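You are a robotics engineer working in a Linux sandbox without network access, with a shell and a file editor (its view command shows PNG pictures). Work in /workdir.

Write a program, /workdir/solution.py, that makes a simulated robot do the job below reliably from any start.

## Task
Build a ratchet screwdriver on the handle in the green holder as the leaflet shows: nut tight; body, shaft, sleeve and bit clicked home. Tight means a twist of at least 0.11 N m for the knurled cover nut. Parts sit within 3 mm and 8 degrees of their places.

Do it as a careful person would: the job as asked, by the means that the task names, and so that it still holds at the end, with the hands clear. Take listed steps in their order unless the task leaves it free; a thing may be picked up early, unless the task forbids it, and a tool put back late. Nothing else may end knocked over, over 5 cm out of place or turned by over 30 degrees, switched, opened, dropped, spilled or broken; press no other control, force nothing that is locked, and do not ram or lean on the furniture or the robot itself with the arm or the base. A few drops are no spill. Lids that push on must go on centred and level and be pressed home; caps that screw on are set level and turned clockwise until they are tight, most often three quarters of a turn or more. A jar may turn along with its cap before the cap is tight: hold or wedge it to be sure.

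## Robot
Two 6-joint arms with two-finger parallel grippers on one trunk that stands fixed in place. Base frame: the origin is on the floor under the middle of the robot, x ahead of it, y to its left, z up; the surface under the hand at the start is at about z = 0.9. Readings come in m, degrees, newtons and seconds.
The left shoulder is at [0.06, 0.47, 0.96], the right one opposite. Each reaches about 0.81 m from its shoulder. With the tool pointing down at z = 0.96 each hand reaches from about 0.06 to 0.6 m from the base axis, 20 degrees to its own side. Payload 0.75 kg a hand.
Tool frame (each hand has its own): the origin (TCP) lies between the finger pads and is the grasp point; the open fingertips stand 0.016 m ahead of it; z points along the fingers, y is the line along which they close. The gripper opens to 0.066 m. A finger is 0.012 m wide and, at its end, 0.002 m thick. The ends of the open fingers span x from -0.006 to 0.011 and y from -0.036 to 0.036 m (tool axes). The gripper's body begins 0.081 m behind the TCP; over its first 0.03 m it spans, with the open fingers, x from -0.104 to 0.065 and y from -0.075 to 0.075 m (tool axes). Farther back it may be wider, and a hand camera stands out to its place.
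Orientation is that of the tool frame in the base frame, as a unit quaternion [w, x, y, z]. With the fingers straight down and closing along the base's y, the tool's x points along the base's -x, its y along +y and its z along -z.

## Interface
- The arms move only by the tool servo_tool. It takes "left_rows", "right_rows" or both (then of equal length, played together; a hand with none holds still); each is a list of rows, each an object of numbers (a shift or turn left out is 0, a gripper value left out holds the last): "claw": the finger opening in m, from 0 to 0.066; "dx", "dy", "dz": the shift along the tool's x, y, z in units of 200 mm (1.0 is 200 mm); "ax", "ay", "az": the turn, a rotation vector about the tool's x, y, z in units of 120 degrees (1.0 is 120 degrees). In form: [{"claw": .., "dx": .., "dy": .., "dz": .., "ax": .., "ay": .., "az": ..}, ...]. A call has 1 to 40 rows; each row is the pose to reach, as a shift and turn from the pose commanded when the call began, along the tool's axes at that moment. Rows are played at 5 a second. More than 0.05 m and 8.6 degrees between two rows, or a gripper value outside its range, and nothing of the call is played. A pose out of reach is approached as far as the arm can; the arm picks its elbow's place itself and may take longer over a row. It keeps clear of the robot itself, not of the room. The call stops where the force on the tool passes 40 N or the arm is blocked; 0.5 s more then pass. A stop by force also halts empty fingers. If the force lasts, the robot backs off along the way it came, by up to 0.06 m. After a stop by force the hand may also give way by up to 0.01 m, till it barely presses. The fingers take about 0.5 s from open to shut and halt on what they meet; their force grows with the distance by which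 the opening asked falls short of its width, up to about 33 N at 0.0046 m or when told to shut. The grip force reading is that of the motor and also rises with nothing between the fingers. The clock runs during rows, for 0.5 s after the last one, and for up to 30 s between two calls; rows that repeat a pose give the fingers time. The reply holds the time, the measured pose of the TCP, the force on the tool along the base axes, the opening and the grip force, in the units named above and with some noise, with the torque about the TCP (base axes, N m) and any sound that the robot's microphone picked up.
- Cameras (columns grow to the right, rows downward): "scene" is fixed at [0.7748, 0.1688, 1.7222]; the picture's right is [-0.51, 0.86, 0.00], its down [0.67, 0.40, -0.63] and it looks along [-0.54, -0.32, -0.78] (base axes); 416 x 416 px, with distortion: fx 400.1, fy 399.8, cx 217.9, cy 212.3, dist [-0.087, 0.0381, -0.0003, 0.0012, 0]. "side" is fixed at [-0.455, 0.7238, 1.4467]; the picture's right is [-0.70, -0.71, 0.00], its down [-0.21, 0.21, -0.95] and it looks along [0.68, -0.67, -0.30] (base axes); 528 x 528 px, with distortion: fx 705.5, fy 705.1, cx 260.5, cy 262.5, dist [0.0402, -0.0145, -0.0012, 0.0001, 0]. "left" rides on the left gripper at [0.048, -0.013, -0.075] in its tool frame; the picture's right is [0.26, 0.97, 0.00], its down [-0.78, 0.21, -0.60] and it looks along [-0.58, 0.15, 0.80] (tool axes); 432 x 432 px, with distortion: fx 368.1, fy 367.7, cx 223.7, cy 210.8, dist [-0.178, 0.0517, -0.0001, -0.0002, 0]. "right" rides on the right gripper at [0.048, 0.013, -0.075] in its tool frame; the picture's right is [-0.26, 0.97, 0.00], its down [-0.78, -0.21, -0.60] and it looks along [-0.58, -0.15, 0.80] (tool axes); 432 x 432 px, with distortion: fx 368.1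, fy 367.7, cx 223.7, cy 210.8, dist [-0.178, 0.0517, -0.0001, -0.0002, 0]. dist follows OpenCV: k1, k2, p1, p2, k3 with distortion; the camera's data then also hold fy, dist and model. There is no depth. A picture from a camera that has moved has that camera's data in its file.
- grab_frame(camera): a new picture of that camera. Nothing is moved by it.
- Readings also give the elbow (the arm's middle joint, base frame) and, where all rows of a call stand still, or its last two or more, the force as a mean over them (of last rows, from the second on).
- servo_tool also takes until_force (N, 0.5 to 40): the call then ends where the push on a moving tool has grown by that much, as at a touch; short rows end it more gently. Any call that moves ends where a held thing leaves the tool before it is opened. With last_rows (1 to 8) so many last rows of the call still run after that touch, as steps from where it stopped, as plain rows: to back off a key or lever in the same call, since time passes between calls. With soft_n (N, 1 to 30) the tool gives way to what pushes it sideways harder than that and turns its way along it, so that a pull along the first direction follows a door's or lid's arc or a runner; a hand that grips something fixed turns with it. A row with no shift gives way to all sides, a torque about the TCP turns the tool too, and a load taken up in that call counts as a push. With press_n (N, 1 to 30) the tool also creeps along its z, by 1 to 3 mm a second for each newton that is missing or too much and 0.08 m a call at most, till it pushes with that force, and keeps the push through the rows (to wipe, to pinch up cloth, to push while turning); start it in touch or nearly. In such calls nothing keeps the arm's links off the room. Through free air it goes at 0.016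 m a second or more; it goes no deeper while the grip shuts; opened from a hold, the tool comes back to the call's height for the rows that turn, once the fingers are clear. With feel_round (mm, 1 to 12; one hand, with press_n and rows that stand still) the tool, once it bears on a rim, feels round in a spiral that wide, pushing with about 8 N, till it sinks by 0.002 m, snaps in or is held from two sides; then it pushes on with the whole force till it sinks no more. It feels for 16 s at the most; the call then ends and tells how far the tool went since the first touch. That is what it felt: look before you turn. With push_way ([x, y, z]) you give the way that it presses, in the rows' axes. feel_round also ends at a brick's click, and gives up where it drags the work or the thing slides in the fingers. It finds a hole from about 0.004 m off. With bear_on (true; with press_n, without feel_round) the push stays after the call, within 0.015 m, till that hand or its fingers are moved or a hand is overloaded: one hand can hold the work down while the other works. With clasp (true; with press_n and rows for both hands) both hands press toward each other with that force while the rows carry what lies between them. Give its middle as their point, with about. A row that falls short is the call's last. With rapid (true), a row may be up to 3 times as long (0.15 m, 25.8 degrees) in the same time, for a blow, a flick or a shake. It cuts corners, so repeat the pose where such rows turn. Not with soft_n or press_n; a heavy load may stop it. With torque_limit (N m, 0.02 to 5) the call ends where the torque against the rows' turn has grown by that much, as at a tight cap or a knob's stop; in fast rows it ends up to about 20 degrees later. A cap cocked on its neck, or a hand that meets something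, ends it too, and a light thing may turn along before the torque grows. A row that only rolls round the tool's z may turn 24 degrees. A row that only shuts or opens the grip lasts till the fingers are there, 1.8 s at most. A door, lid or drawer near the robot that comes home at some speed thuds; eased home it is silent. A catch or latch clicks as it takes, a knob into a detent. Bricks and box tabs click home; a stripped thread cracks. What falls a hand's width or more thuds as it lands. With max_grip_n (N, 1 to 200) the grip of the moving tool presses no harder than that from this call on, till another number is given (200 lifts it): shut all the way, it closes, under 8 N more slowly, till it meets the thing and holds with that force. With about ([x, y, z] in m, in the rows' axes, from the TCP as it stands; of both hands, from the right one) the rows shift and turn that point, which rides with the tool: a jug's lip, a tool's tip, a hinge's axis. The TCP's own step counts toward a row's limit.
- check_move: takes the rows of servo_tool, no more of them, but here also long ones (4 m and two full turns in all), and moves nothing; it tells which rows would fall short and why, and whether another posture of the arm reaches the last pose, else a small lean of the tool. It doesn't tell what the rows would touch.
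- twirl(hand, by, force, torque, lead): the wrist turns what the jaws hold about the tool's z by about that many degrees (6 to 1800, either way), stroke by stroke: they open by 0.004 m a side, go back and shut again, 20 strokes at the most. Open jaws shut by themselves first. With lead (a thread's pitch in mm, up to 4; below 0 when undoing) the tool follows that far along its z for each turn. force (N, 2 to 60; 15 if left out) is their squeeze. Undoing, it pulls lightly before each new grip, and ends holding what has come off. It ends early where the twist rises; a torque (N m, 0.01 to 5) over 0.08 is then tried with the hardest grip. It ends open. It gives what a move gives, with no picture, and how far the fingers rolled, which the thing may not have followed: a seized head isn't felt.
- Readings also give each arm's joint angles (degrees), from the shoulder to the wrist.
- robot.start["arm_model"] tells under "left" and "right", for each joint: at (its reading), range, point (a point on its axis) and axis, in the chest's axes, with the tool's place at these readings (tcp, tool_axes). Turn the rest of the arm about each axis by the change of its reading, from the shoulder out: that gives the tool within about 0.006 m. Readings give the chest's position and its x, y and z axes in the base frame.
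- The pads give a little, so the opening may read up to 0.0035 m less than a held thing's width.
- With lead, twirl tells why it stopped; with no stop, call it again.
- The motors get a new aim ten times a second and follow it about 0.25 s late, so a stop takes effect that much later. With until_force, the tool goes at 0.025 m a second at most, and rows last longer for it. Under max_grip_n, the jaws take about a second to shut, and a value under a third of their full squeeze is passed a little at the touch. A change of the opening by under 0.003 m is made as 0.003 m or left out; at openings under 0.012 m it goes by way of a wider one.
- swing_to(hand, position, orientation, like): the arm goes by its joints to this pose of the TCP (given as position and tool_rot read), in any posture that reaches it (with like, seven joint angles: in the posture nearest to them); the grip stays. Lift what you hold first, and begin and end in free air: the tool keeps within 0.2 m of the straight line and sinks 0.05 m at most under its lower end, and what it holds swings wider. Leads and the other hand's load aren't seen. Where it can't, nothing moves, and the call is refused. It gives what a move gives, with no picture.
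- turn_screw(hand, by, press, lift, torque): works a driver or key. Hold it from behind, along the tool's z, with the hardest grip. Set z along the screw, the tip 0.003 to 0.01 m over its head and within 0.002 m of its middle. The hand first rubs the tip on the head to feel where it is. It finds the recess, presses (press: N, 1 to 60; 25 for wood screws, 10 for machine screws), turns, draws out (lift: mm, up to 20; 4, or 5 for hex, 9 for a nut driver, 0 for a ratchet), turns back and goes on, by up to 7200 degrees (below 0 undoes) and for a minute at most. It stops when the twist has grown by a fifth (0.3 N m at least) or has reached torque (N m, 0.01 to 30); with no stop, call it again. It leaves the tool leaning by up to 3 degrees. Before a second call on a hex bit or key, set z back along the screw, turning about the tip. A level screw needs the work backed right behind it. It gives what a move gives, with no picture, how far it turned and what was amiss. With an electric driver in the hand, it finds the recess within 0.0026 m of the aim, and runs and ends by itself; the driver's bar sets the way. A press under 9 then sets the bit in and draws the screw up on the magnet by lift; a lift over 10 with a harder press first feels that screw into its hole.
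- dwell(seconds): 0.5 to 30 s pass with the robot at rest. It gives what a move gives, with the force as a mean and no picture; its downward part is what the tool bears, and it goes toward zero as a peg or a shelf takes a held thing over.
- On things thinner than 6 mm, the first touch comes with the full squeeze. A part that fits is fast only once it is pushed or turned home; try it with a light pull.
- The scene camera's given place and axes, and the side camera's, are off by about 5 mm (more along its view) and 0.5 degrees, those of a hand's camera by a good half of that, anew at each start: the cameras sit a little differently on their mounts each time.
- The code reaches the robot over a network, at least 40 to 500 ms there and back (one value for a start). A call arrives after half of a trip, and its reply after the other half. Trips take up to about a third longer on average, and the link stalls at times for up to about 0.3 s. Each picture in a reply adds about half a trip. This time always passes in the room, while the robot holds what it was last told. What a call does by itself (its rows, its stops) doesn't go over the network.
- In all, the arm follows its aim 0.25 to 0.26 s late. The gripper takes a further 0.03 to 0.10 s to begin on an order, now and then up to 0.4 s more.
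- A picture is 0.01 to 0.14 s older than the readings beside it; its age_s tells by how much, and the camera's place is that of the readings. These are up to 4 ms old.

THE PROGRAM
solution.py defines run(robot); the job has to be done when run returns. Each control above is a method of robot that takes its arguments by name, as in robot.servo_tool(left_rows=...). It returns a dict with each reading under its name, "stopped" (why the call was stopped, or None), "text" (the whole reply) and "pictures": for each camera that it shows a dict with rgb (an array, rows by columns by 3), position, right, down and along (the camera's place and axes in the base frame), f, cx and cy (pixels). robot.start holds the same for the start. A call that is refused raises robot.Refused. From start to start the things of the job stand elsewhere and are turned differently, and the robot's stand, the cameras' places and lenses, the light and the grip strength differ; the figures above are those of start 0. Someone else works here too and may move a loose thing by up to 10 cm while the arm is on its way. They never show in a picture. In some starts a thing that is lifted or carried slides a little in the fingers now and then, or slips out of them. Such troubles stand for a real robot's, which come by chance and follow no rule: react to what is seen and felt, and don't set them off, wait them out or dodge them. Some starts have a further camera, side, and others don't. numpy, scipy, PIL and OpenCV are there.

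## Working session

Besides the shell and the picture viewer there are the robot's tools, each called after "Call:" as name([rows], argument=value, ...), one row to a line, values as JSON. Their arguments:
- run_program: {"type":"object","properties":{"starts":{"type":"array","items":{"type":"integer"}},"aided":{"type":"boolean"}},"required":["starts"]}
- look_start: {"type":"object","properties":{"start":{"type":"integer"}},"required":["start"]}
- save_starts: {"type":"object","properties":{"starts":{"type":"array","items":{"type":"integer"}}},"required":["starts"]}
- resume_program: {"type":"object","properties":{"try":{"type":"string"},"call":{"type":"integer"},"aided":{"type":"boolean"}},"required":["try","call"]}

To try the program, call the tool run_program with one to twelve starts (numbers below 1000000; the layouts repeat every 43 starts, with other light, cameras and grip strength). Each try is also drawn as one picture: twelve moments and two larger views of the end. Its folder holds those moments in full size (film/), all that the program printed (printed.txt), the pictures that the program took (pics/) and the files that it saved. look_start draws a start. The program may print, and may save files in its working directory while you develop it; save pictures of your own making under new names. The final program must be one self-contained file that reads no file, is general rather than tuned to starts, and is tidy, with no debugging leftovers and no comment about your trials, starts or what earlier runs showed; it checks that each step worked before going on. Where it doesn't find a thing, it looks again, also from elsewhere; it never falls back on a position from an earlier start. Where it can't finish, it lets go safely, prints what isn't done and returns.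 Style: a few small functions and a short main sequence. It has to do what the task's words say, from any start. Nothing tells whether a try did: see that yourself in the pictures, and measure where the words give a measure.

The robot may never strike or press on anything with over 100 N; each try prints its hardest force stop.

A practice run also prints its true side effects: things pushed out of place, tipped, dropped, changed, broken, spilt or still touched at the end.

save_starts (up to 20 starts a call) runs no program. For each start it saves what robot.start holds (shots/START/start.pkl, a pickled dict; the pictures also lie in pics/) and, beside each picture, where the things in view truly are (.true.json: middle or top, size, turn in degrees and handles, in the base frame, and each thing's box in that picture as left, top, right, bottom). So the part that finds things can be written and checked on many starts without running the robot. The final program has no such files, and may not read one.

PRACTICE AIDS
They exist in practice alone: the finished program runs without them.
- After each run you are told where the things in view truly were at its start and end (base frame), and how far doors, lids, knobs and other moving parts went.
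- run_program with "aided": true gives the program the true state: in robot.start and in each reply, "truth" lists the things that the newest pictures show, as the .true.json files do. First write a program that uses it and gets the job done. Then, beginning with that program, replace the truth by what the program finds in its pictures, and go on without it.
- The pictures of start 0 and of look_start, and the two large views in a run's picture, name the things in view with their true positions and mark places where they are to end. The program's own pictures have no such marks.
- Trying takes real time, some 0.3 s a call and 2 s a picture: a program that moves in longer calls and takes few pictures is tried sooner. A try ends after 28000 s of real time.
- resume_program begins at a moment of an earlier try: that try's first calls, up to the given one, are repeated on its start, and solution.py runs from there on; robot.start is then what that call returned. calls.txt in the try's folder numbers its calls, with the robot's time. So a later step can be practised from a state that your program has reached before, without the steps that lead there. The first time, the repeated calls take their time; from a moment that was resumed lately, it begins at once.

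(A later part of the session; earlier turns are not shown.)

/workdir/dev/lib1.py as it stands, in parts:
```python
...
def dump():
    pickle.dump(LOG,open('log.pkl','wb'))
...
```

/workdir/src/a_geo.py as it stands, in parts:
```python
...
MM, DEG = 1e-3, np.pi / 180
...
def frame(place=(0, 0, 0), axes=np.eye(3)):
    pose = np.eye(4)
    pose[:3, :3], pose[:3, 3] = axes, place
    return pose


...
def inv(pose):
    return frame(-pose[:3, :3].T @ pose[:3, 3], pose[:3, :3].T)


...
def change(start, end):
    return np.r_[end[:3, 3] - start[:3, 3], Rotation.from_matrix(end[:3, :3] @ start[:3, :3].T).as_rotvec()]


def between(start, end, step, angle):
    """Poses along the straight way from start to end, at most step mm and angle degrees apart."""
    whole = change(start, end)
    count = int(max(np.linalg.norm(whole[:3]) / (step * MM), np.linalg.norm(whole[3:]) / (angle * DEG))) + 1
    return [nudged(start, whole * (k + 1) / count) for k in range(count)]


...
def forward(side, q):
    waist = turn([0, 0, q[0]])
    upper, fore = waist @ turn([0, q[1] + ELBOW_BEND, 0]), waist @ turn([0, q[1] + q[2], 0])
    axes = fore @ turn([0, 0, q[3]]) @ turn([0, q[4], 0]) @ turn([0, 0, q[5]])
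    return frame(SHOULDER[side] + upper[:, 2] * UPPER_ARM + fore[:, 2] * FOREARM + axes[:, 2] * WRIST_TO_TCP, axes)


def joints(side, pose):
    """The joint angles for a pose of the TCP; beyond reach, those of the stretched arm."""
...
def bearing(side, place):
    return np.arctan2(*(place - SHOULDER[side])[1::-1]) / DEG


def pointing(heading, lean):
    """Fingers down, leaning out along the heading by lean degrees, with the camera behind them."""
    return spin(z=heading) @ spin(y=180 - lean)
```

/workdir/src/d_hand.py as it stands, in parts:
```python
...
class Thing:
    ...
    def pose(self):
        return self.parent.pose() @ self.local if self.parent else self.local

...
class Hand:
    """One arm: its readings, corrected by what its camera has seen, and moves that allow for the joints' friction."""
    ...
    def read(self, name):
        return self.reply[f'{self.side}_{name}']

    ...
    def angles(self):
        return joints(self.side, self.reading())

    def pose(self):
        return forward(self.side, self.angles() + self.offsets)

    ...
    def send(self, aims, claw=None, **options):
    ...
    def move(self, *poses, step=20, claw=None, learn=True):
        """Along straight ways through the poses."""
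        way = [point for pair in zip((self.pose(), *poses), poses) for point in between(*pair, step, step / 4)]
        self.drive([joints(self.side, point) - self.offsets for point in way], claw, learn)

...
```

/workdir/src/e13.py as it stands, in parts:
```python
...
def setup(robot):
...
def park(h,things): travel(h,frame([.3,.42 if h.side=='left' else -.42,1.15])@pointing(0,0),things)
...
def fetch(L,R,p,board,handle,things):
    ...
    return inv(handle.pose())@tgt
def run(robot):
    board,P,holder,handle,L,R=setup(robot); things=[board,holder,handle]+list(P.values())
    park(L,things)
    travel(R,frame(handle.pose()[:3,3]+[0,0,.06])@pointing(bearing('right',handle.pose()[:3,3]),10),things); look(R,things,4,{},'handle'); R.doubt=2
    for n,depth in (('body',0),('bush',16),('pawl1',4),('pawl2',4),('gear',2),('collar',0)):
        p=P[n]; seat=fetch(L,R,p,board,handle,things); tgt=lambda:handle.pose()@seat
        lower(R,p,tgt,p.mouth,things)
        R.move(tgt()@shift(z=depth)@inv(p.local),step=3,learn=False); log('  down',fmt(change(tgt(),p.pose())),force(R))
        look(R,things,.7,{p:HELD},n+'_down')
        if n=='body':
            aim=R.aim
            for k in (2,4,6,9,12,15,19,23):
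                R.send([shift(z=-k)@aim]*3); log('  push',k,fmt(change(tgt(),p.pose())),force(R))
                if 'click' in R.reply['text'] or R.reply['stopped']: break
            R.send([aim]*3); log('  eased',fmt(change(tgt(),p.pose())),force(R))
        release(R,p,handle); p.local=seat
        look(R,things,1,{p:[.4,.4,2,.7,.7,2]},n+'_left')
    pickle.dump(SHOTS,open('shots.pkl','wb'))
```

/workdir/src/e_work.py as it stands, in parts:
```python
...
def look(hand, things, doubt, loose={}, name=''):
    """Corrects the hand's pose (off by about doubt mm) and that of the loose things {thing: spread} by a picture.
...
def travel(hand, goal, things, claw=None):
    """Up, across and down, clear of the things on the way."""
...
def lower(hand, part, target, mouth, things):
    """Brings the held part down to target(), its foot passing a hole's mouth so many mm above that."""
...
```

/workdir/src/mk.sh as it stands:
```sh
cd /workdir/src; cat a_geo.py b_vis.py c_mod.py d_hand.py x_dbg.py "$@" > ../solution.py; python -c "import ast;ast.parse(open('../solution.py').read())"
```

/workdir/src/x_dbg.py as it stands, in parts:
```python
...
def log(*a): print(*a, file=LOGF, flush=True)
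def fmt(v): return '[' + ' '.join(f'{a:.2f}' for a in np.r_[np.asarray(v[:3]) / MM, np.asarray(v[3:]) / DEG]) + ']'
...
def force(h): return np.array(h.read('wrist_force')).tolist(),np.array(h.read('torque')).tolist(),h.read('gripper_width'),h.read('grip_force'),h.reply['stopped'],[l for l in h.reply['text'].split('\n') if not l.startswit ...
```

```bash
cd /workdir; cut -c1-260 runs/011_start3/log.txt
```

```text
   look 1 handle [0.35 -2.77 -0.15 1.27 1.90 1.13] board:0.87/39 holder:0.70/86 handle:0.79/91   TRUE [0.373, -0.17, 0.962] yaw -90.0 tilt 0 z [0.908, 1.015]
body direct 462 [64. 64. 11. -3. 96. 19.] [44.  8. 84.  0. 78. -1.]
  from stand 8 [59. 28. 67. -4. 70. 15.] [44.  4. 89.  0. 72. -1.]
  left 14 [-37.   8. 102.  -7.  57.  26.] [-59.  32.  61.  -0.  72.   1.]
   look 2 body_hover [0.04 -1.89 1.70 -1.15 -0.00 -0.82] board:0.93/58 body:0.66/257 pawl1:0.68/43 pawl2:0.60/12 gear:0.61/46   TRUE [0.392, 0.196, 0.927] yaw -90.0 tilt 0 z [0.905, 0.949]
        body [0.19 0.13 -0.19 0.41 -0.25 0.12] sd [0.17 0.17 0.15 0.26 0.25 0.60]
      settle 4 [0.11 0.79 0.77 -0.42 0.61 0.09]
   look 3 body_at [-0.02 0.05 -0.30 -0.05 0.01 0.05] board:0.88/57 body:0.72/298 gear:0.61/48   TRUE [0.392, 0.196, 0.927] yaw -90.0 tilt 0 z [0.905, 0.949]
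        body [0.15 -0.20 0.07 -0.15 -0.17 0.02] sd [0.16 0.14 0.13 0.18 0.19 0.48]
      settle 2 [0.40 0.21 0.61 -0.55 -0.41 0.62]
  grip 29.8 ([0.2, -0.6, 1.0], [0.03, 0.1, 0.0], 0.0298, 33.4, None, []) [0.38 0.40 0.08 0.20 -0.11 0.02]
   look 4 body_over [-0.54 0.41 0.77 -0.40 -0.03 -0.00] board:0.76/53 holder:0.45/28 body:0.69/289 collar:0.57/175 nut:0.61/44 sleeve:0.71/40   TRUE [0.349, -0.01, 0.957] yaw -90.0 tilt 0 z [0.935, 0.98]
        body [0.31 0.15 -0.02 -0.14 -0.39 -0.30] sd [0.07 0.03 0.12 0.19 0.16 0.44]
   look 5 body_near [-0.04 -0.07 -0.00 0.03 -0.05 0.01] board:0.71/53 holder:0.52/34 body:0.69/289 collar:0.55/175 nut:0.61/44 sleeve:0.68/42   TRUE [0.35, -0.01, 0.955] yaw -90.0 tilt 0 z [0.933, 0.977]
        body [-0.03 0.02 0.03 -0.06 -0.01 0.05] sd [0.06 0.03 0.10 0.12 0.16 0.35]
      settle 5 [0.12 -0.06 -0.56 -0.26 0.20 -0.02]
  entered [0.86 -0.24 -0.95 0.42 -0.34 -0.06] ([-2.3, 2.9, -2.0], [-0.05, -0.04, -0.02], 0.0298, 33.1, None, [])
  down [0.86 -0.24 0.05 0.42 -0.34 -0.06] ([-2.3, 2.9, -2.0], [-0.05, -0.04, -0.02], 0.0298, 33.1, None, [])
   look 6 body_staged [-0.31 -0.04 -0.14 0.03 -0.16 0.14] board:0.75/55 holder:0.77/70 body:0.67/270 collar:0.57/194 nut:0.67/98   TRUE [0.351, -0.01, 0.947] yaw -90.0 tilt 0 z [0.925, 0.969]
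        body [0.19 -0.26 -0.55 -0.02 -0.61 0.12] sd [0.16 0.16 0.20 0.22 0.22 0.57]
  again 8 [59. 28. 68. -4. 69. 15.] [44.  4. 89.  0. 72. -1.]
   look 7 body_hover [-2.14 -0.17 2.19 0.39 -0.08 -0.41] board:0.79/69 body:0.65/259 collar:0.63/189 nut:0.51/113 shaft:0.55/35 magnet:0.84/20 sleeve:0.65/102   TRUE [0.351, -0.01, 0.947] yaw -90.0 tilt 0 z [0.925, 0.969]
        body [-0.28 0.54 0.09 0.08 0.36 -0.28] sd [0.16 0.15 0.15 0.22 0.22 0.66]
      settle 1 [1.09 -0.05 0.81 0.12 -0.08 -0.32]
   look 8 body_at [-0.29 0.28 0.18 -0.12 0.02 0.11] board:0.86/79 body:0.73/315 collar:0.64/179 nut:0.42/64 shaft:0.56/46 sleeve:0.38/43   TRUE [0.351, -0.01, 0.947] yaw -90.0 tilt 0 z [0.925, 0.969]
        body [-0.15 0.04 0.06 0.17 0.19 0.02] sd [0.13 0.11 0.12 0.16 0.17 0.51]
      settle 1 [-0.24 0.15 0.40 0.76 0.08 -0.01]
  grip 29.6 ([1.3, 2.8, -0.4], [-0.13, 0.11, -0.01], 0.0296, 32.8, None, []) [-0.31 -0.40 -0.00 -0.00 -0.00 -0.00]
   look 9 body_over [2.61 0.23 -1.71 -0.10 0.23 0.44] board:0.83/23 holder:0.79/40 handle:0.69/76 body:0.76/286 nut:0.56/67   TRUE [0.377, -0.169, 1.049] yaw -89.0 tilt 0 z [1.027, 1.071]
        body [0.38 -0.00 -0.09 0.00 0.05 -0.04] sd [0.06 0.04 0.11 0.20 0.16 0.48]
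   look 10 body_near [0.20 -0.03 -0.07 -0.13 -0.04 0.06] board:0.84/22 holder:0.75/54 handle:0.67/60 body:0.75/287 nut:0.59/54   TRUE [0.374, -0.171, 1.043] yaw -90.0 tilt 0 z [1.021, 1.065]
        body [0.01 -0.00 -0.02 -0.01 0.04 0.02] sd [0.05 0.03 0.10 0.13 0.15 0.36]
      settle 8 [-0.06 -0.23 -0.32 -0.45 -0.48 -0.17]
  entered [-0.06 0.08 1.19 0.53 0.36 0.26] ([0.5, 1.1, -0.3], [0.02, -0.01, 0.01], 0.0296, 32.9, None, [])
  down [1.01 -0.31 1.33 -0.02 -0.18 -0.02] ([-0.4, -1.4, -0.8], [0.12, -0.07, 0.0], 0.0296, 32.9, None, [])
   look 11 body_down [-0.29 0.22 0.71 0.07 -0.04 0.08] board:0.91/16 holder:0.66/97 handle:0.52/34 body:0.75/285 nut:0.46/17   TRUE [0.373, -0.17, 1.02] yaw -90.0 tilt 0 z [0.998, 1.042]
        body [0.00 -0.02 -0.00 0.04 -0.00 -0.04] sd [0.06 0.04 0.11 0.20 0.16 0.48]
  push 2 [0.28 -0.38 1.36 -0.02 -0.15 0.09] ([3.5, 2.9, 2.1], [-0.12, 0.12, -0.01], 0.0296, 32.9, None, [])
  push 4 [0.39 -0.29 1.06 -0.02 -0.15 0.09] ([2.4, 1.7, 0.3], [-0.11, 0.14, 0.0], 0.0296, 32.8, None, [])
  push 6 [1.37 0.50 0.63 0.25 -0.55 0.10] ([3.4, 3.6, 8.0], [-0.17, 0.23, -0.02], 0.0296, 32.7, None, [])
  push 9 [1.91 1.09 0.53 0.62 -0.90 0.08] ([3.0, 3.4, 9.5], [-0.14, 0.22, -0.01], 0.0296, 33.2, None, [])
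  push 12 [2.16 1.50 0.43 1.00 -1.26 -0.00] ([3.2, 4.0, 12.4], [-0.14, 0.26, -0.01], 0.0296, 33.4, None, [])
  push 15 [2.32 1.67 0.35 1.33 -1.52 0.14] ([1.9, 3.0, 13.0], [-0.14, 0.22, 0.01], 0.0296, 32.6, None, [])
  push 19 [2.56 2.07 0.23 1.61 -1.88 -0.14] ([2.6, 2.0, 15.1], [-0.11, 0.19, -0.01], 0.0296, 32.8, None, [])
  push 23 [2.81 2.86 -0.16 1.99 -2.23 -0.23] ([2.4, 2.2, 17.6], [-0.12, 0.24, -0.04], 0.0296, 33.1, None, [])
  eased [-1.09 -0.72 7.22 0.49 -0.80 -0.12] ([-3.3, -3.3, -5.4], [0.16, -0.22, 0.01], 0.0296, 32.6, None, [])
   look 12 body_left [-0.09 0.04 0.36 -0.26 0.03 -0.18] board:0.86/26 holder:0.76/55 handle:0.74/27 body:0.69/263 nut:0.56/49   TRUE [0.373, -0.171, 1.019] yaw -90.0 tilt 1 z [0.996, 1.041]
        body [0.11 -0.10 1.25 0.43 -0.23 0.19] sd [0.21 0.17 0.39 0.20 0.22 0.65]
bush direct 629 [68. 64. 11.  1. 95. -7.] [44.  8. 84.  0. 78. -1.]
  from stand 173 [59. 33. 64. -2. 74. 14.] [44.  8. 84.  0. 78. -1.]
  left 9 [-46.  -1. 114.   5.  52. -19.] [-59.  32.  65.  -0.  67.   1.]
   look 13 bush_hover [2.14 -1.14 1.39 0.07 0.37 -0.17] board:0.96/69 bush:0.65/96 pawl1:0.77/37 pawl2:0.85/36   TRUE [0.332, 0.205, 0.931] yaw -90.0 tilt 0 z [0.925, 0.937]
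        bush [0.01 -0.15 -0.01 0.10 0.00 0.00] sd [0.22 0.13 0.19 0.42 0.44 2.00]
      settle 2 [0.17 1.09 0.36 -0.48 0.16 0.31]
   look 14 bush_at [0.03 0.06 -0.00 0.02 0.06 -0.02] board:0.95/63 bush:0.78/113   TRUE [0.332, 0.205, 0.931] yaw -90.0 tilt 0 z [0.925, 0.937]
        bush [0.03 0.14 -0.05 0.16 0.10 0.00] sd [0.19 0.13 0.18 0.37 0.39 2.00]
      settle 3 [0.01 -0.26 0.07 -0.30 0.36 0.94]
  grip 13.1 ([-2.4, 1.6, -0.5], [-0.13, -0.14, -0.03], 0.0131, 33.2, None, []) [-0.20 0.30 0.10 -0.00 -0.00 -0.00]
   look 15 bush_over [-1.58 -0.14 -0.04 -0.01 -0.12 0.01] board:0.89/63 bush:0.89/82 collar:0.56/148 nut:0.54/48 sleeve:0.63/124   TRUE [0.351, -0.01, 0.946] yaw -120.0 tilt 0 z [0.94, 0.952]
        bush [-0.11 0.12 -0.20 0.04 -0.13 -0.27] sd [0.21 0.08 0.38 0.44 0.60 1.72]
   look 16 bush_near [-0.05 0.10 0.18 0.04 0.04 -0.02] board:0.87/60 bush:0.89/81 collar:0.59/132 nut:0.62/42 sleeve:0.66/144   TRUE [0.351, -0.01, 0.938] yaw -120.0 tilt 0 z [0.932, 0.944]
        bush [-0.01 0.00 0.01 0.00 -0.00 -0.01] sd [0.11 0.05 0.18 0.16 0.46 0.64]
      settle 15 [-0.37 0.06 -0.74 0.26 0.00 0.15]
  entered [0.66 0.39 2.01 -0.26 -0.18 -0.23] ([2.3, -4.2, 1.2], [0.19, 0.08, -0.01], 0.0131, 33.0, None, [])
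  down [0.66 0.39 3.01 -0.26 -0.18 -0.23] ([2.3, -4.2, 1.2], [0.19, 0.08, -0.01], 0.0131, 33.0, None, [])
   look 17 bush_staged [0.20 0.02 0.20 -0.01 0.02 0.12] board:0.89/65 holder:0.27/12 bush:0.83/96 collar:0.56/171 nut:0.53/77 sleeve:0.71/82   TRUE [0.351, -0.009, 0.931] yaw -120.0 tilt 0 z [0.925, 0.937]
        bush [-0.08 -0.13 -0.27 0.06 0.29 -0.00] sd [0.26 0.14 0.36 0.56 0.63 2.00]
  again 173 [58. 33. 64. -2. 74. 14.] [44.  8. 84.  0. 78. -1.]
   look 18 bush_hover [-2.15 -0.27 2.34 0.46 -0.12 -0.32] board:0.90/80 bush:0.73/96 collar:0.69/190 nut:0.33/65 sleeve:0.52/57   TRUE [0.351, -0.009, 0.931] yaw -120.0 tilt 0 z [0.925, 0.937]
        bush [-0.10 0.17 -0.03 -0.19 0.16 -0.00] sd [0.12 0.14 0.19 0.43 0.42 2.00]
      settle 9 [1.03 -1.13 -0.81 0.32 0.79 -0.33]
   look 19 bush_at [-0.18 0.38 -0.16 -0.02 0.02 0.05] board:0.89/67 bush:0.68/114 collar:0.69/204 nut:0.47/41 sleeve:0.22/16   TRUE [0.351, -0.009, 0.931] yaw -120.0 tilt 0 z [0.925, 0.937]
        bush [0.01 -0.01 -0.06 -0.01 0.09 -0.00] sd [0.11 0.15 0.18 0.39 0.38 2.00]
      settle 2 [-0.09 0.01 0.33 0.35 0.62 -0.37]
  grip 12.9 ([2.4, 2.4, 1.2], [-0.13, 0.18, -0.03], 0.0129, 33.3, None, []) [-0.29 0.29 0.10 0.15 -0.08 0.04]
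   look 20 bush_over [2.95 0.28 -0.89 -0.48 0.26 0.19] board:0.89/29 holder:0.78/63 handle:0.65/30 body:0.59/230 bush:0.75/84 nut:0.57/54   TRUE [0.374, -0.169, 1.063] yaw -120.0 tilt 1 z [1.057, 1.069]
        bush [-0.25 -0.01 -0.17 -0.06 0.09 0.16] sd [0.19 0.08 0.37 0.44 0.61 1.87]
   look 21 bush_near [-0.31 -0.00 0.09 -0.01 -0.04 0.03] board:0.87/23 holder:0.68/91 handle:0.77/28 body:0.67/196 bush:0.77/83 nut:0.51/28   TRUE [0.372, -0.17, 1.05] yaw -120.0 tilt 1 z [1.044, 1.057]
        bush [0.03 -0.01 0.00 0.00 0.05 -0.00] sd [0.10 0.05 0.18 0.16 0.46 0.66]
      settle 2 [0.13 -0.09 0.17 0.55 -0.59 0.05]
  entered [0.01 0.57 -1.58 -0.60 0.80 0.05] ([0.8, 0.4, 0.4], [-0.04, 0.1, -0.01], 0.0129, 33.1, None, [])
  down [0.56 1.47 15.87 0.17 0.12 -0.21] ([1.5, 1.8, 3.0], [-0.03, -0.04, 0.0], 0.0129, 32.7, None, [])
   look 22 bush_down [-0.45 -1.37 -0.41 0.51 -0.10 0.18] board:0.83/20 holder:0.55/104 handle:0.68/28 body:0.65/194 bush:0.72/71 nut:0.40/17   TRUE [0.373, -0.169, 1.041] yaw -120.0 tilt 1 z [1.035, 1.047]
        bush [0.01 -0.03 0.09 0.10 0.24 -0.31] sd [0.28 0.10 0.46 0.45 0.81 1.89]
   look 23 bush_left [0.14 -0.07 0.19 -0.08 -0.03 -0.08] board:0.89/32 holder:0.77/69 handle:0.70/26 body:0.63/257 bush:0.56/46 nut:0.44/48   TRUE [0.373, -0.17, 1.027] yaw -118.0 tilt 0 z [1.02, 1.033]
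        bush [0.10 0.12 0.94 -0.20 -0.02 -0.00] sd [0.22 0.32 0.62 0.67 0.66 2.00]
pawl1 direct 516 [ 68.  63.  11.  -5. 104.  67.] [46. 14. 73. -4. 90. 46.]
  from stand 59 [58. 32. 62.  0. 75. -2.] [48. 11. 77. -7. 85. 48.]
  left 32 [-55.   8. 103.  14.  61. -60.] [-54.  40.  50. -14.  84.  67.]
   look 24 pawl1_hover [1.33 -0.00 0.24 0.12 0.03 0.03] board:0.95/52 pawl1:0.61/47 pawl2:0.72/44 shaft:0.71/17   TRUE [0.332, 0.16, 0.929] yaw -90.0 tilt 0 z [0.916, 0.943] | [0.332, 0.115, 0.929] yaw -90.0 tilt 0 z [0.916, 0.943]
        pawl1 [-0.07 -0.15 -0.00 0.26 0.04 -0.08] sd [0.31 0.19 0.20 0.41 0.47 0.99]
      settle 2 [-0.10 1.60 0.91 0.16 0.11 0.13]
   look 25 pawl1_at [-0.21 -0.26 -0.14 -0.06 -0.07 -0.05] board:0.89/42 pawl1:0.71/58 pawl2:0.70/54   TRUE [0.332, 0.16, 0.929] yaw -90.0 tilt 0 z [0.916, 0.943] | [0.332, 0.115, 0.929] yaw -90.0 tilt 0 z [0.916, 0.943]
        pawl1 [0.12 0.12 0.00 0.24 0.04 -0.35] sd [0.32 0.16 0.19 0.36 0.47 0.73]
      settle 1 [-0.60 0.20 -0.64 0.36 0.46 -0.47]
  grip 3.7 ([1.5, -1.4, 3.1], [0.2, 0.05, 0.01], 0.0037, 33.2, None, []) [0.11 -0.01 0.02 -0.12 0.11 -0.01]
   look 26 pawl1_over [-1.71 0.35 -0.40 0.01 0.04 0.09] board:0.91/47 holder:0.51/11 pawl1:0.75/33 nut:0.78/183 sleeve:0.74/115   TRUE [0.35, -0.008, 0.953] yaw 151.0 tilt 1 z [0.939, 0.966] | [0.332, 0.115, 0.929] yaw -90.0 tilt 0 z [0.916, 0.943]
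        pawl1 [0.03 0.03 -0.15 0.06 -0.66 -0.67] sd [0.36 0.13 0.58 0.40 1.58 1.07]
   look 27 pawl1_near [-0.36 -0.15 0.18 0.06 0.09 -0.02] board:0.91/34 pawl1:0.72/33 collar:0.58/18 nut:0.80/177 sleeve:0.72/143   TRUE [0.351, -0.008, 0.943] yaw 150.0 tilt 1 z [0.93, 0.957] | [0.332, 0.115, 0.929] yaw -90.0 tilt 0 z [0.916, 0.943]
        pawl1 [0.05 0.00 0.01 0.00 -0.12 -0.03] sd [0.17 0.06 0.21 0.16 0.62 0.52]
      settle 1 [0.05 0.02 0.56 -0.29 -0.46 -0.13]
  entered [1.10 -1.26 1.26 0.23 0.39 0.09] ([-5.7, 9.1, -4.1], [-0.13, -0.13, 0.09], 0.0037, 33.4, None, [])
  down [1.10 -1.26 2.26 0.23 0.39 0.09] ([-5.7, 9.1, -4.1], [-0.13, -0.13, 0.09], 0.0037, 33.4, None, [])
   look 28 pawl1_staged [-0.03 0.17 -0.21 -0.13 -0.10 0.15] board:0.90/64 holder:0.64/19 pawl1:0.20/66 nut:0.78/176 sleeve:0.71/70   TRUE [0.357, -0.001, 0.929] yaw 150.0 tilt 90 z [0.925, 0.933] | [0.332, 0.115, 0.929] yaw -90.0 tilt 0 z [0.916, 0.943]
        pawl1 [-0.32 0.21 -0.08 0.71 -0.19 2.17] sd [0.49 0.17 0.47 0.59 0.88 1.30]
  again 59 [58. 33. 62.  0. 76. -5.] [48. 11. 77. -7. 85. 48.]
   look 29 pawl1_hover [-2.98 0.68 1.43 0.09 -0.03 -0.51] board:0.82/81 pawl1:0.34/62 collar:0.67/171 nut:0.56/140 shaft:0.60/54 sleeve:0.57/55   TRUE [0.357, -0.001, 0.929] yaw 150.0 tilt 90 z [0.925, 0.933] | [0.332, 0.115, 0.929] yaw -90.0 tilt 0 z [0.916, 
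        pawl1 [1.11 -1.22 -0.06 1.25 0.07 0.16] sd [0.29 0.16 0.20 0.39 0.47 1.01]
      settle 2 [0.28 -0.76 0.58 0.40 0.14 0.02]
   look 30 pawl1_at [0.04 0.53 0.18 -0.08 -0.01 0.12] board:0.78/86 pawl1:0.30/76 collar:0.68/175 nut:0.54/86 shaft:0.65/85 sleeve:0.55/10   TRUE [0.357, -0.001, 0.929] yaw 150.0 tilt 90 z [0.925, 0.933] | [0.332, 0.115, 0.929] yaw -90.0 tilt 0 z [0.916, 0.943
        pawl1 [0.56 -0.05 -0.02 0.75 -0.04 -1.25] sd [0.30 0.14 0.19 0.32 0.47 0.82]
      settle 15 [1.14 -0.54 -0.61 0.34 -0.07 -0.04]
  grip 0.0 ([-0.8, -0.7, -0.7], [0.16, -0.12, -0.01], 0.0, 25.6, None, []) [0.32 0.49 -0.01 0.21 -0.14 -0.00]
   look 31 pawl1_over [2.36 -1.18 -0.56 -0.04 -0.13 0.15] board:0.50/9 holder:0.75/71 handle:0.71/27 body:0.67/237 bush:0.57/44 pawl1:0.13/31   TRUE [0.357, -0.001, 0.929] yaw 150.0 tilt 90 z [0.925, 0.933] | [0.332, 0.115, 0.929] yaw -90.0 tilt 0 z [0.916, 0.
        pawl1 [0.17 -0.06 -0.02 0.09 0.45 -0.76] sd [0.60 0.16 0.70 0.45 1.81 1.46]
   look 32 pawl1_near [0.01 -0.01 -0.11 0.03 -0.11 -0.03] board:0.52/10 holder:0.74/85 handle:0.70/29 body:0.68/232 bush:0.59/43 pawl1:0.30/31   TRUE [0.357, -0.001, 0.929] yaw 150.0 tilt 90 z [0.925, 0.933] | [0.332, 0.115, 0.929] yaw -90.0 tilt 0 z [0.916, 0
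        pawl1 [0.01 0.00 -0.00 -0.00 0.02 0.05] sd [0.21 0.06 0.23 0.16 0.64 0.57]
      settle 3 [0.13 0.04 -0.18 0.16 -0.61 -0.49]
  entered [-0.03 0.04 -1.16 -0.33 0.62 0.55] ([0.2, 0.5, -0.2], [0.05, 0.02, -0.01], 0.0, 25.9, None, [])
  down [0.01 -1.03 4.49 0.13 -0.30 -0.15] ([0.6, 2.0, 0.8], [0.03, 0.03, 0.01], 0.0, 25.8, None, [])
   look 33 pawl1_down [0.05 0.06 -0.14 -0.02 0.01 -0.05] board:0.47/9 holder:0.77/118 handle:0.58/30 body:0.63/198 bush:0.50/24   TRUE [0.357, -0.001, 0.929] yaw 150.0 tilt 90 z [0.925, 0.933] | [0.332, 0.115, 0.929] yaw -90.0 tilt 0 z [0.916, 0.943]
        pawl1 [0.17 -0.07 -0.03 0.01 0.07 -0.72] sd [0.62 0.17 0.70 0.50 2.00 1.78]
   look 34 pawl1_left [0.00 -0.10 -0.18 -0.02 -0.08 0.06] board:0.52/9 holder:0.76/79 handle:0.71/29 body:0.65/245 bush:0.54/43 pawl1:0.60/18   TRUE [0.357, -0.001, 0.929] yaw 150.0 tilt 90 z [0.925, 0.933] | [0.332, 0.115, 0.929] yaw -90.0 tilt 0 z [0.916, 0.
        pawl1 [0.30 -0.02 -3.49 0.03 0.56 -0.84] sd [0.37 0.26 0.83 0.56 0.66 1.47]
pawl2 direct 527 [ 68.  62.  11.  -9. 103.  65.] [46.  8. 81. -7. 84. 46.]
  from stand 68 [58. 32. 62.  0. 75. -2.] [46.  8. 81. -7. 84. 46.]
  left 32 [-58.  14.  93.  14.  65. -63.] [-54.  40.  50. -14.  84.  67.]
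   look 35 pawl2_hover [2.82 -1.76 2.07 0.09 0.12 0.10] board:0.90/29 pawl2:0.66/47 gear:0.71/39 collar:0.67/58 magnet:0.75/23   TRUE [0.357, -0.001, 0.929] yaw 150.0 tilt 90 z [0.925, 0.933] | [0.332, 0.115, 0.929] yaw -90.0 tilt 0 z [0.916, 0.943]
        pawl2 [-0.14 0.06 -0.01 0.25 0.03 -0.51] sd [0.31 0.22 0.20 0.41 0.47 0.95]
      settle 2 [1.04 1.14 1.17 0.06 -0.28 0.18]
   look 36 pawl2_at [-0.15 -0.35 -0.21 -0.06 0.01 0.04] board:0.84/24 pawl2:0.69/58 gear:0.65/68 magnet:0.83/28   TRUE [0.357, -0.001, 0.929] yaw 150.0 tilt 90 z [0.925, 0.933] | [0.332, 0.115, 0.929] yaw -90.0 tilt 0 z [0.916, 0.943]
        pawl2 [0.05 0.02 0.01 0.24 -0.03 -0.11] sd [0.32 0.18 0.19 0.37 0.47 0.74]
      settle 3 [-0.24 0.24 -0.47 0.31 0.13 -0.75]
  grip 3.7 ([-0.2, 0.6, 0.0], [-0.07, -0.08, -0.03], 0.0037, 32.5, None, []) [-0.40 -0.21 0.02 -0.13 0.11 0.10]
   look 37 pawl2_over [-1.81 0.38 -0.60 0.16 -0.10 0.18] board:0.92/46 holder:0.54/13 pawl2:0.72/30 nut:0.77/180 sleeve:0.73/112   TRUE [0.357, -0.001, 0.929] yaw 150.0 tilt 90 z [0.925, 0.933] | [0.35, -0.01, 0.954] yaw 151.0 tilt 0 z [0.941, 0.968]
        pawl2 [0.20 0.00 -0.03 0.00 -0.83 -0.86] sd [0.36 0.14 0.58 0.41 1.60 1.15]
   look 38 pawl2_near [-0.14 -0.15 0.05 -0.07 0.04 -0.09] board:0.93/42 pawl2:0.74/30 nut:0.79/185 sleeve:0.73/128   TRUE [0.357, -0.001, 0.929] yaw 150.0 tilt 90 z [0.925, 0.933] | [0.351, -0.01, 0.947] yaw 150.0 tilt 1 z [0.933, 0.96]
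        pawl2 [-0.04 0.01 -0.05 -0.01 0.04 -0.01] sd [0.16 0.06 0.21 0.16 0.62 0.54]
      settle 15 [2.34 -0.24 -1.31 -0.53 0.81 0.44]
  entered [-1.04 -1.31 3.80 0.45 -1.30 -0.59] ([1.8, -2.7, 16.0], [0.15, 0.1, -0.03], 0.0037, 33.1, None, [])
  down [-1.04 -1.31 4.80 0.45 -1.30 -0.59] ([1.8, -2.7, 16.0], [0.15, 0.1, -0.03], 0.0037, 33.1, None, [])
   look 39 pawl2_staged [0.22 0.39 -0.26 0.12 -0.01 -0.06] board:0.73/21 pawl2:0.47/77 collar:0.65/64 nut:0.77/153 sleeve:0.71/156   TRUE [0.356, -0.001, 0.929] yaw 150.0 tilt 90 z [0.925, 0.933] | [0.349, -0.01, 0.946] yaw 150.0 tilt 0 z [0.933, 0.96]
        pawl2 [-0.64 -0.08 -0.21 1.49 -0.34 1.08] sd [0.47 0.12 0.41 0.34 0.83 0.68]
  again 68 [58. 32. 62. -1. 76. -2.] [46.  8. 81. -7. 84. 46.]
   look 40 pawl2_hover [-2.69 0.70 1.29 0.03 0.28 -0.10] board:0.78/81 pawl2:0.49/62 collar:0.69/160 nut:0.58/128 shaft:0.59/51 sleeve:0.53/33   TRUE [0.356, -0.001, 0.929] yaw 150.0 tilt 90 z [0.925, 0.933] | [0.349, -0.01, 0.946] yaw 150.0 tilt 0 z [0.933, 0
        pawl2 [-0.33 0.00 0.01 -0.40 0.08 -0.50] sd [0.30 0.15 0.20 0.36 0.47 0.90]
      settle 6 [0.81 -0.82 0.05 0.22 0.49 -0.40]
   look 41 pawl2_at [-0.47 0.14 -0.37 -0.04 0.06 -0.04] board:0.76/84 pawl2:0.51/73 collar:0.68/182 nut:0.54/82 shaft:0.62/46 sleeve:0.56/16   TRUE [0.356, -0.001, 0.929] yaw 150.0 tilt 90 z [0.925, 0.933] | [0.349, -0.01, 0.946] yaw 150.0 tilt 0 z [0.933, 0.9
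        pawl2 [0.12 -0.27 -0.02 -0.44 0.21 0.17] sd [0.29 0.13 0.19 0.31 0.46 0.74]
      settle 3 [0.03 -0.26 -0.15 0.26 0.51 -0.34]
  grip 3.7 ([3.7, 6.4, 2.9], [-0.18, 0.12, 0.01], 0.0037, 33.0, None, []) [-0.10 0.10 -0.00 -0.00 0.00 0.00]
   look 42 pawl2_over [3.04 -1.38 -0.67 -0.13 -0.19 0.19] holder:0.77/55 handle:0.76/26 body:0.63/241 bush:0.61/51 pawl1:0.40/18 pawl2:0.34/27   TRUE [0.356, -0.001, 0.929] yaw 150.0 tilt 90 z [0.925, 0.933] | [0.374, -0.181, 1.076] yaw 90.0 tilt 1 z [1.063, 1
        pawl2 [-0.03 -0.04 -0.17 0.08 0.80 -0.37] sd [0.35 0.16 0.58 0.47 1.64 1.54]
   look 43 pawl2_near [-0.23 0.18 0.04 0.09 -0.02 -0.01] holder:0.75/76 handle:0.77/27 body:0.65/233 bush:0.63/45 pawl1:0.44/20 pawl2:0.44/27   TRUE [0.356, -0.001, 0.929] yaw 150.0 tilt 90 z [0.925, 0.933] | [0.372, -0.179, 1.068] yaw 90.0 tilt 1 z [1.054, 1.
        pawl2 [0.08 -0.00 0.02 0.00 -0.08 0.02] sd [0.16 0.06 0.21 0.16 0.61 0.58]
      settle 11 [0.16 0.14 0.01 0.20 0.48 -0.41]
  entered [0.88 0.62 -2.94 -0.36 -0.39 0.34] ([-0.8, -0.9, 0.1], [0.02, 0.02, 0.02], 0.0037, 32.6, None, [])
  down [0.99 1.13 5.21 0.35 -0.41 0.06] ([1.2, 2.4, 4.1], [-0.08, 0.08, 0.01], 0.0037, 32.4, None, [])
   look 44 pawl2_down [-0.58 0.29 0.10 0.02 -0.13 -0.03] holder:0.74/99 handle:0.71/29 body:0.64/209 bush:0.37/35 pawl1:0.33/20   TRUE [0.356, -0.001, 0.929] yaw 150.0 tilt 90 z [0.925, 0.933] | [0.373, -0.178, 1.046] yaw 90.0 tilt 1 z [1.032, 1.059]
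        pawl2 [-0.30 0.02 -0.05 -0.02 0.98 0.14] sd [0.38 0.17 0.61 0.50 1.71 1.63]
   look 45 pawl2_left [0.02 -0.38 0.29 0.02 -0.04 -0.06] holder:0.79/64 handle:0.74/28 body:0.60/242 bush:0.43/45 pawl1:0.38/20 pawl2:0.26/26   TRUE [0.356, -0.001, 0.929] yaw 150.0 tilt 90 z [0.925, 0.933] | [0.373, -0.178, 1.039] yaw 91.0 tilt 55 z [1.03, 1.
        pawl2 [0.08 0.18 -0.48 -0.21 0.10 -0.38] sd [0.37 0.26 0.80 0.57 0.65 1.42]
gear direct 314 [ 55.  53.  34.  25.  61. -41.] [ 28.  -1.  99.  39.  66. -74.]
  from stand 9 [58. 32. 62.  0. 76. -2.] [ 40.  10.  77.   8.  86. -50.]
  left 11 [-47.  15.  92.   5.  59. -19.] [-59.  32.  63.  -0.  70.   1.]
   look 46 gear_hover [2.41 -0.82 0.98 -0.25 0.10 -0.16] board:0.93/22 gear:0.65/92 collar:0.74/64 shaft:0.62/40   TRUE [0.392, 0.136, 0.932] yaw -90.0 tilt 0 z [0.916, 0.947]
        gear [0.26 0.05 0.03 -0.27 -0.38 0.08] sd [0.23 0.28 0.19 0.34 0.41 1.92]
      settle 3 [0.01 -0.82 1.07 -0.39 0.13 0.09]
   look 47 gear_at [-0.03 -0.08 -0.24 0.06 0.00 -0.03] board:0.84/16 gear:0.65/106 shaft:0.55/10   TRUE [0.392, 0.136, 0.932] yaw -90.0 tilt 0 z [0.916, 0.947]
        gear [0.11 0.12 0.02 -0.12 -0.18 0.11] sd [0.23 0.29 0.18 0.30 0.36 1.90]
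      settle 2 [-0.23 -0.01 -0.93 -0.21 0.25 0.52]
  grip 9.7 ([1.2, 0.2, 0.5], [0.0, 0.02, -0.03], 0.0097, 32.6, None, []) [-0.00 0.01 -0.01 -0.03 -0.11 0.01]
   look 48 gear_over [-1.27 -0.10 0.50 0.13 0.08 0.28] board:0.91/60 gear:0.68/76 collar:0.58/173 nut:0.68/75 sleeve:0.75/34   TRUE [0.35, -0.01, 0.96] yaw -120.0 tilt 1 z [0.945, 0.976]
        gear [0.87 0.00 0.49 -0.18 -1.91 0.69] sd [0.22 0.08 0.47 0.39 0.55 1.50]
   look 49 gear_near [-0.30 -0.07 -0.10 0.08 -0.15 0.04] board:0.90/58 gear:0.64/78 collar:0.57/159 nut:0.69/53 sleeve:0.78/54   TRUE [0.351, -0.011, 0.948] yaw -120.0 tilt 1 z [0.933, 0.964]
        gear [0.01 0.01 -0.02 -0.02 0.05 0.10] sd [0.10 0.05 0.20 0.15 0.39 0.60]
      settle 11 [-0.40 0.11 -0.50 -0.39 0.27 0.02]
  entered [0.74 -0.43 -0.01 0.45 -0.35 -0.11] ([1.3, -0.5, 14.3], [0.0, 0.12, -0.01], 0.0097, 33.2, None, [])
  down [0.74 -0.43 0.99 0.45 -0.35 -0.11] ([1.3, -0.5, 14.3], [0.0, 0.12, -0.01], 0.0097, 33.2, None, [])
   look 50 gear_staged [0.09 0.19 -0.05 0.03 -0.03 -0.02] board:0.81/63 gear:0.26/101 collar:0.56/172 nut:0.54/56 sleeve:0.69/102   TRUE [0.352, -0.011, 0.948] yaw -121.0 tilt 0 z [0.933, 0.964]
        gear [0.29 -0.26 -0.10 0.40 0.22 0.09] sd [0.30 0.17 0.39 0.41 0.59 1.97]
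  again 8 [57. 32. 62.  1. 75. -3.] [ 40.  10.  77.   8.  86. -50.]
   look 51 gear_hover [-2.66 0.70 0.17 -0.20 0.41 -0.06] board:0.85/86 gear:0.37/87 collar:0.64/200 nut:0.58/137 shaft:0.67/74 sleeve:0.59/61   TRUE [0.352, -0.011, 0.948] yaw -121.0 tilt 0 z [0.933, 0.964]
        gear [0.44 0.19 0.00 0.09 -0.12 -0.16] sd [0.17 0.21 0.19 0.41 0.38 1.98]
      settle 6 [0.36 0.34 -0.15 0.65 0.83 -0.17]
   look 52 gear_at [-0.26 0.16 -0.15 0.01 0.03 -0.05] board:0.76/85 gear:0.29/109 collar:0.64/236 nut:0.52/64 shaft:0.65/83 sleeve:0.50/16   TRUE [0.352, -0.011, 0.948] yaw -121.0 tilt 0 z [0.933, 0.964]
        gear [-0.02 0.05 0.01 0.09 -0.05 0.17] sd [0.15 0.21 0.19 0.40 0.33 1.96]
      settle 13 [-0.00 0.12 -0.02 0.56 0.01 0.00]
  grip 12.6 ([4.8, 7.2, 2.3], [-0.14, 0.19, 0.0], 0.0126, 33.2, None, []) [0.23 0.78 -0.81 0.21 -0.15 -0.02]
   look 53 gear_over [1.62 -0.83 -1.35 0.03 0.05 0.39] board:0.84/32 holder:0.72/53 handle:0.47/24 body:0.58/219 bush:0.44/42 pawl2:0.33/26 gear:0.30/89 nut:0.30/18   TRUE [0.375, -0.169, 1.076] yaw -91.0 tilt 0 z [1.06, 1.091]
        gear [-0.26 0.10 0.17 0.59 -0.12 -1.03] sd [0.21 0.09 0.45 0.38 0.67 1.77]
   look 54 gear_near [-0.12 0.10 -0.06 -0.00 -0.10 0.02] board:0.91/27 holder:0.77/57 handle:0.51/25 body:0.60/220 bush:0.45/36 pawl2:0.31/26 gear:0.27/88 nut:0.37/22   TRUE [0.374, -0.169, 1.068] yaw -93.0 tilt 1 z [1.052, 1.083]
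        gear [0.21 0.02 0.14 -0.03 0.30 0.09] sd [0.10 0.05 0.20 0.16 0.45 0.65]
      settle 8 [-0.26 0.15 -0.10 -0.64 -0.42 -0.74]
  entered [0.01 -0.83 -1.60 0.28 0.80 0.80] ([-2.9, -2.4, -3.8], [0.14, -0.09, -0.03], 0.0126, 33.2, None, [])
  down [0.51 0.95 5.53 0.45 -0.37 0.24] ([0.9, 1.1, 2.2], [-0.05, -0.01, 0.0], 0.0126, 33.0, None, [])
   look 55 gear_down [0.32 0.71 -0.24 -0.07 -0.03 0.03] board:0.89/22 holder:0.77/70 handle:0.59/28 body:0.37/207 bush:0.38/11 pawl2:0.30/26 gear:0.31/82 nut:0.40/23   TRUE [0.374, -0.169, 1.052] yaw -93.0 tilt 0 z [1.036, 1.067]
        gear [-0.23 -0.05 -0.02 0.15 0.78 -0.49] sd [0.21 0.09 0.45 0.37 0.70 1.72]
   look 56 gear_left [-0.19 -0.73 0.22 -0.07 0.13 -0.15] board:0.86/79 holder:0.67/53 handle:0.55/23 body:0.54/232 pawl2:0.27/26 gear:0.29/72 collar:0.58/82 nut:0.56/69 shaft:0.70/59   TRUE [0.375, -0.17, 1.047] yaw -109.0 tilt 45 z [1.029, 1.064]
        gear [-0.58 -0.11 0.24 0.44 0.10 -0.15] sd [0.19 0.34 0.68 0.57 0.44 1.94]
collar direct 21 [59. 36. 62. -7. 58. 16.] [ 43.  -2. 100.   1.  57.  -2.]
   look 57 collar_hover [-2.02 1.18 2.30 0.42 0.08 0.05] board:0.85/28 collar:0.63/296 nut:0.69/68 shaft:0.66/62   TRUE [0.392, 0.038, 0.932] yaw -90.0 tilt 0 z [0.925, 0.938]
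        collar [-0.01 -0.04 -0.02 -0.17 0.23 0.00] sd [0.14 0.09 0.15 0.25 0.22 2.00]
      settle 1 [-0.40 -0.73 -0.72 0.40 0.44 -0.39]
   look 58 collar_at [-0.53 0.46 -0.28 -0.10 0.01 -0.18] board:0.82/15 collar:0.62/285 nut:0.56/56 shaft:0.55/73 sleeve:0.64/58   TRUE [0.392, 0.038, 0.932] yaw -90.0 tilt 0 z [0.925, 0.938]
        collar [-0.13 -0.08 0.03 0.04 -0.30 -0.00] sd [0.12 0.09 0.10 0.16 0.16 2.00]
      settle 8 [0.01 0.16 1.01 -0.05 0.48 0.54]
  grip 37.699999999999996 ([3.3, 4.2, 0.6], [0.12, 0.0, 0.03], 0.0377, 32.6, None, []) [-0.12 -0.19 0.01 -0.04 0.10 0.01]
   look 59 collar_over [1.99 -1.27 -0.45 0.04 -0.03 0.22] board:0.89/44 holder:0.48/15 handle:0.55/32 body:0.64/154 gear:0.20/32 collar:0.63/260 nut:0.65/88   TRUE [0.373, -0.172, 1.058] yaw -90.0 tilt 1 z [1.051, 1.065]
        collar [0.22 0.01 -0.25 0.01 0.18 -0.12] sd [0.09 0.05 0.16 0.44 0.16 0.98]
   look 60 collar_near [-0.06 0.33 -0.40 -0.02 -0.05 0.06] board:0.89/43 holder:0.34/13 handle:0.55/32 body:0.63/160 gear:0.25/42 collar:0.63/258 nut:0.67/89   TRUE [0.375, -0.17, 1.054] yaw -90.0 tilt 1 z [1.047, 1.061]
        collar [0.01 -0.01 0.04 -0.01 1.43 0.08] sd [0.07 0.04 0.12 0.15 0.14 0.41]
      settle 9 [-0.01 -0.08 0.65 -0.43 0.36 -0.03]
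  entered [-0.46 1.09 -1.04 0.48 -0.33 -0.12] ([1.4, 1.6, 3.5], [-0.02, 0.14, 0.03], 0.0377, 33.0, None, [])
  down [2.55 2.42 12.61 1.47 -1.75 -0.15] ([4.5, 2.8, 14.9], [-0.04, 0.07, -0.02], 0.0377, 32.6, None, ['heard: snap'])
   look 61 collar_down [1.17 0.60 -0.29 0.07 0.38 0.38] board:0.87/45 holder:0.42/21 handle:0.67/32 body:0.36/193 pawl1:0.21/17 pawl2:0.06/29 gear:0.26/72 collar:0.26/195 nut:0.61/95   TRUE [0.375, -0.167, 1.04] yaw -90.0 tilt 25 z [1.022, 1.058]
        collar [0.78 -0.27 0.02 0.16 0.64 -1.24] sd [0.13 0.07 0.21 0.45 0.28 0.99]
   look 62 collar_left [0.78 -0.39 -0.73 0.06 0.12 -0.35] board:0.90/53 handle:0.58/15 body:0.28/180 pawl1:0.22/15 pawl2:0.08/27 gear:0.20/76 collar:0.28/175 nut:0.62/90   TRUE [0.376, -0.167, 1.04] yaw -90.0 tilt 25 z [1.022, 1.058]
        collar [0.45 0.28 3.12 0.77 -0.29 0.02] sd [0.19 0.15 0.27 0.36 0.38 2.00]
```

```bash
cd /workdir/src; cat >> x_dbg.py <<'E'
REC=[]
_send=Hand.send
def _rec(self,aims,claw=None,**o):
    q0=self.angles(); _send(self,aims,claw,**o)
    REC.append((self.side,q0,joints(self.side,self.aim),self.angles(),np.r_[self.read('wrist_force'),self.read('torque')],self.read('gripper_width'),self.reply['clock']))
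Hand.send=_rec
E
python - <<'E'
s=open('e13.py').read()
i=s.index('def run(robot)')
open('e_set.py','w').write(s[:i])
open('e14.py','w').write('''
def run(robot):
    board,P,holder,handle,L,R=setup(robot); things=[board,holder,handle]+list(P.values())
    park(L,things)
    travel(R,frame(handle.pose()[:3,3]+[0,0,.06])@pointing(bearing('right',handle.pose()[:3,3]),10),things); look(R,things,4,{},'handle'); R.doubt=2
    p=P['body']; seat=fetch(L,R,p,board,handle,things); tgt=lambda:handle.pose()@seat
    lower(R,p,tgt,p.mouth,things)
    R.move(tgt()@inv(p.local),step=3,learn=False); log('  down',fmt(change(tgt(),p.pose())),force(R))
    n0=len(REC); aim=R.aim; q=joints('right',aim)
    for j,amp in enumerate((1,2.5,3,3,4,4)):
        for s in (.5,1,0,-.5,-1,0):
            if j==1 and s<0: continue
            d=np.eye(6)[j]*amp*s*DEG+np.eye(6)[1]*1.5*DEG
            R.send(between(R.aim,forward('right',q+d),10,3)+[forward('right',q+d)]*4); log(j,s,((REC[-1][2]-REC[-1][3])/DEG).round(2),force(R))
    pickle.dump((n0,REC),open('rec.pkl','wb'))
''')
E
sh mk.sh e_work.py e_set.py e14.py
```

```text
(no output)
```

Call:
run_program(starts=[3], aided=true)

```text
start 3: the program ran to its end; ended at 154 s after 84 calls; force stops 0; side effects: rs body is still touched; picture: runs/012_start3/film.png
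truly, at the start (base frame, m): small bronze bush middle [0.332, 0.205, 0.931], turned -90.0 degrees; steel pawl middle [0.332, 0.16, 0.929], turned -90.0 degrees; steel pawl middle [0.332, 0.115, 0.929], turned -90.0 degrees; ratchet gear middle [0.392, 0.136, 0.932], turned -90.0 degrees; fluted selector collar middle [0.392, 0.038, 0.932], turned -90.0 degrees; rod magnet middle [0.332, 0.07, 0.928], turned -90.0 degrees; ratchet body middle [0.392, 0.196, 0.927], turned -90.0 degrees; knurled cover nut middle [0.392, -0.02, 0.934], turned -90.0 degrees; screwdriver shaft middle [0.392, 0.086, 0.95], turned -90.0 degrees; bit holder sleeve middle [0.332, 0.025, 0.94], turned -90.0 degrees; new cross-head bit middle [0.356, -0.079, 0.903], turned -97.0 degrees; bare screwdriver handle middle [0.373, -0.17, 0.962], turned -90.0 degrees; beige parts board middle [0.362, 0.095, 0.912], turned -90.0 degrees; screwdriver leaflet middle [0.571, -0.199, 1.033], turned -86.0 degrees
truly, at the end (base frame, m): small bronze bush middle [0.332, 0.205, 0.931], turned -90.0 degrees; steel pawl middle [0.332, 0.16, 0.929], turned -90.0 degrees; steel pawl middle [0.332, 0.115, 0.929], turned -90.0 degrees; ratchet gear middle [0.392, 0.136, 0.932], turned -90.0 degrees; fluted selector collar middle [0.392, 0.038, 0.932], turned -90.0 degrees; rod magnet middle [0.332, 0.07, 0.928], turned -90.0 degrees; ratchet body middle [0.373, -0.169, 1.023], turned -91.0 degrees; knurled cover nut middle [0.392, -0.02, 0.934], turned -90.0 degrees; screwdriver shaft middle [0.392, 0.086, 0.95], turned -90.0 degrees; bit holder sleeve middle [0.332, 0.025, 0.94], turned -90.0 degrees; new cross-head bit middle [0.356, -0.079, 0.903], turned -97.0 degrees; bare screwdriver handle middle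 [0.373, -0.17, 0.962], turned -91.0 degrees; screwdriver leaflet middle [0.571, -0.199, 1.033], turned -86.0 degrees; beige parts board middle [0.362, 0.095, 0.912], turned -90.0 degrees; deep nineteen millimetre socket middle [0.374, -0.581, 0.938], turned -99.0 degrees; deep twenty-four millimetre socket middle [0.449, -0.581, 0.938], turned -79.0 degrees
```

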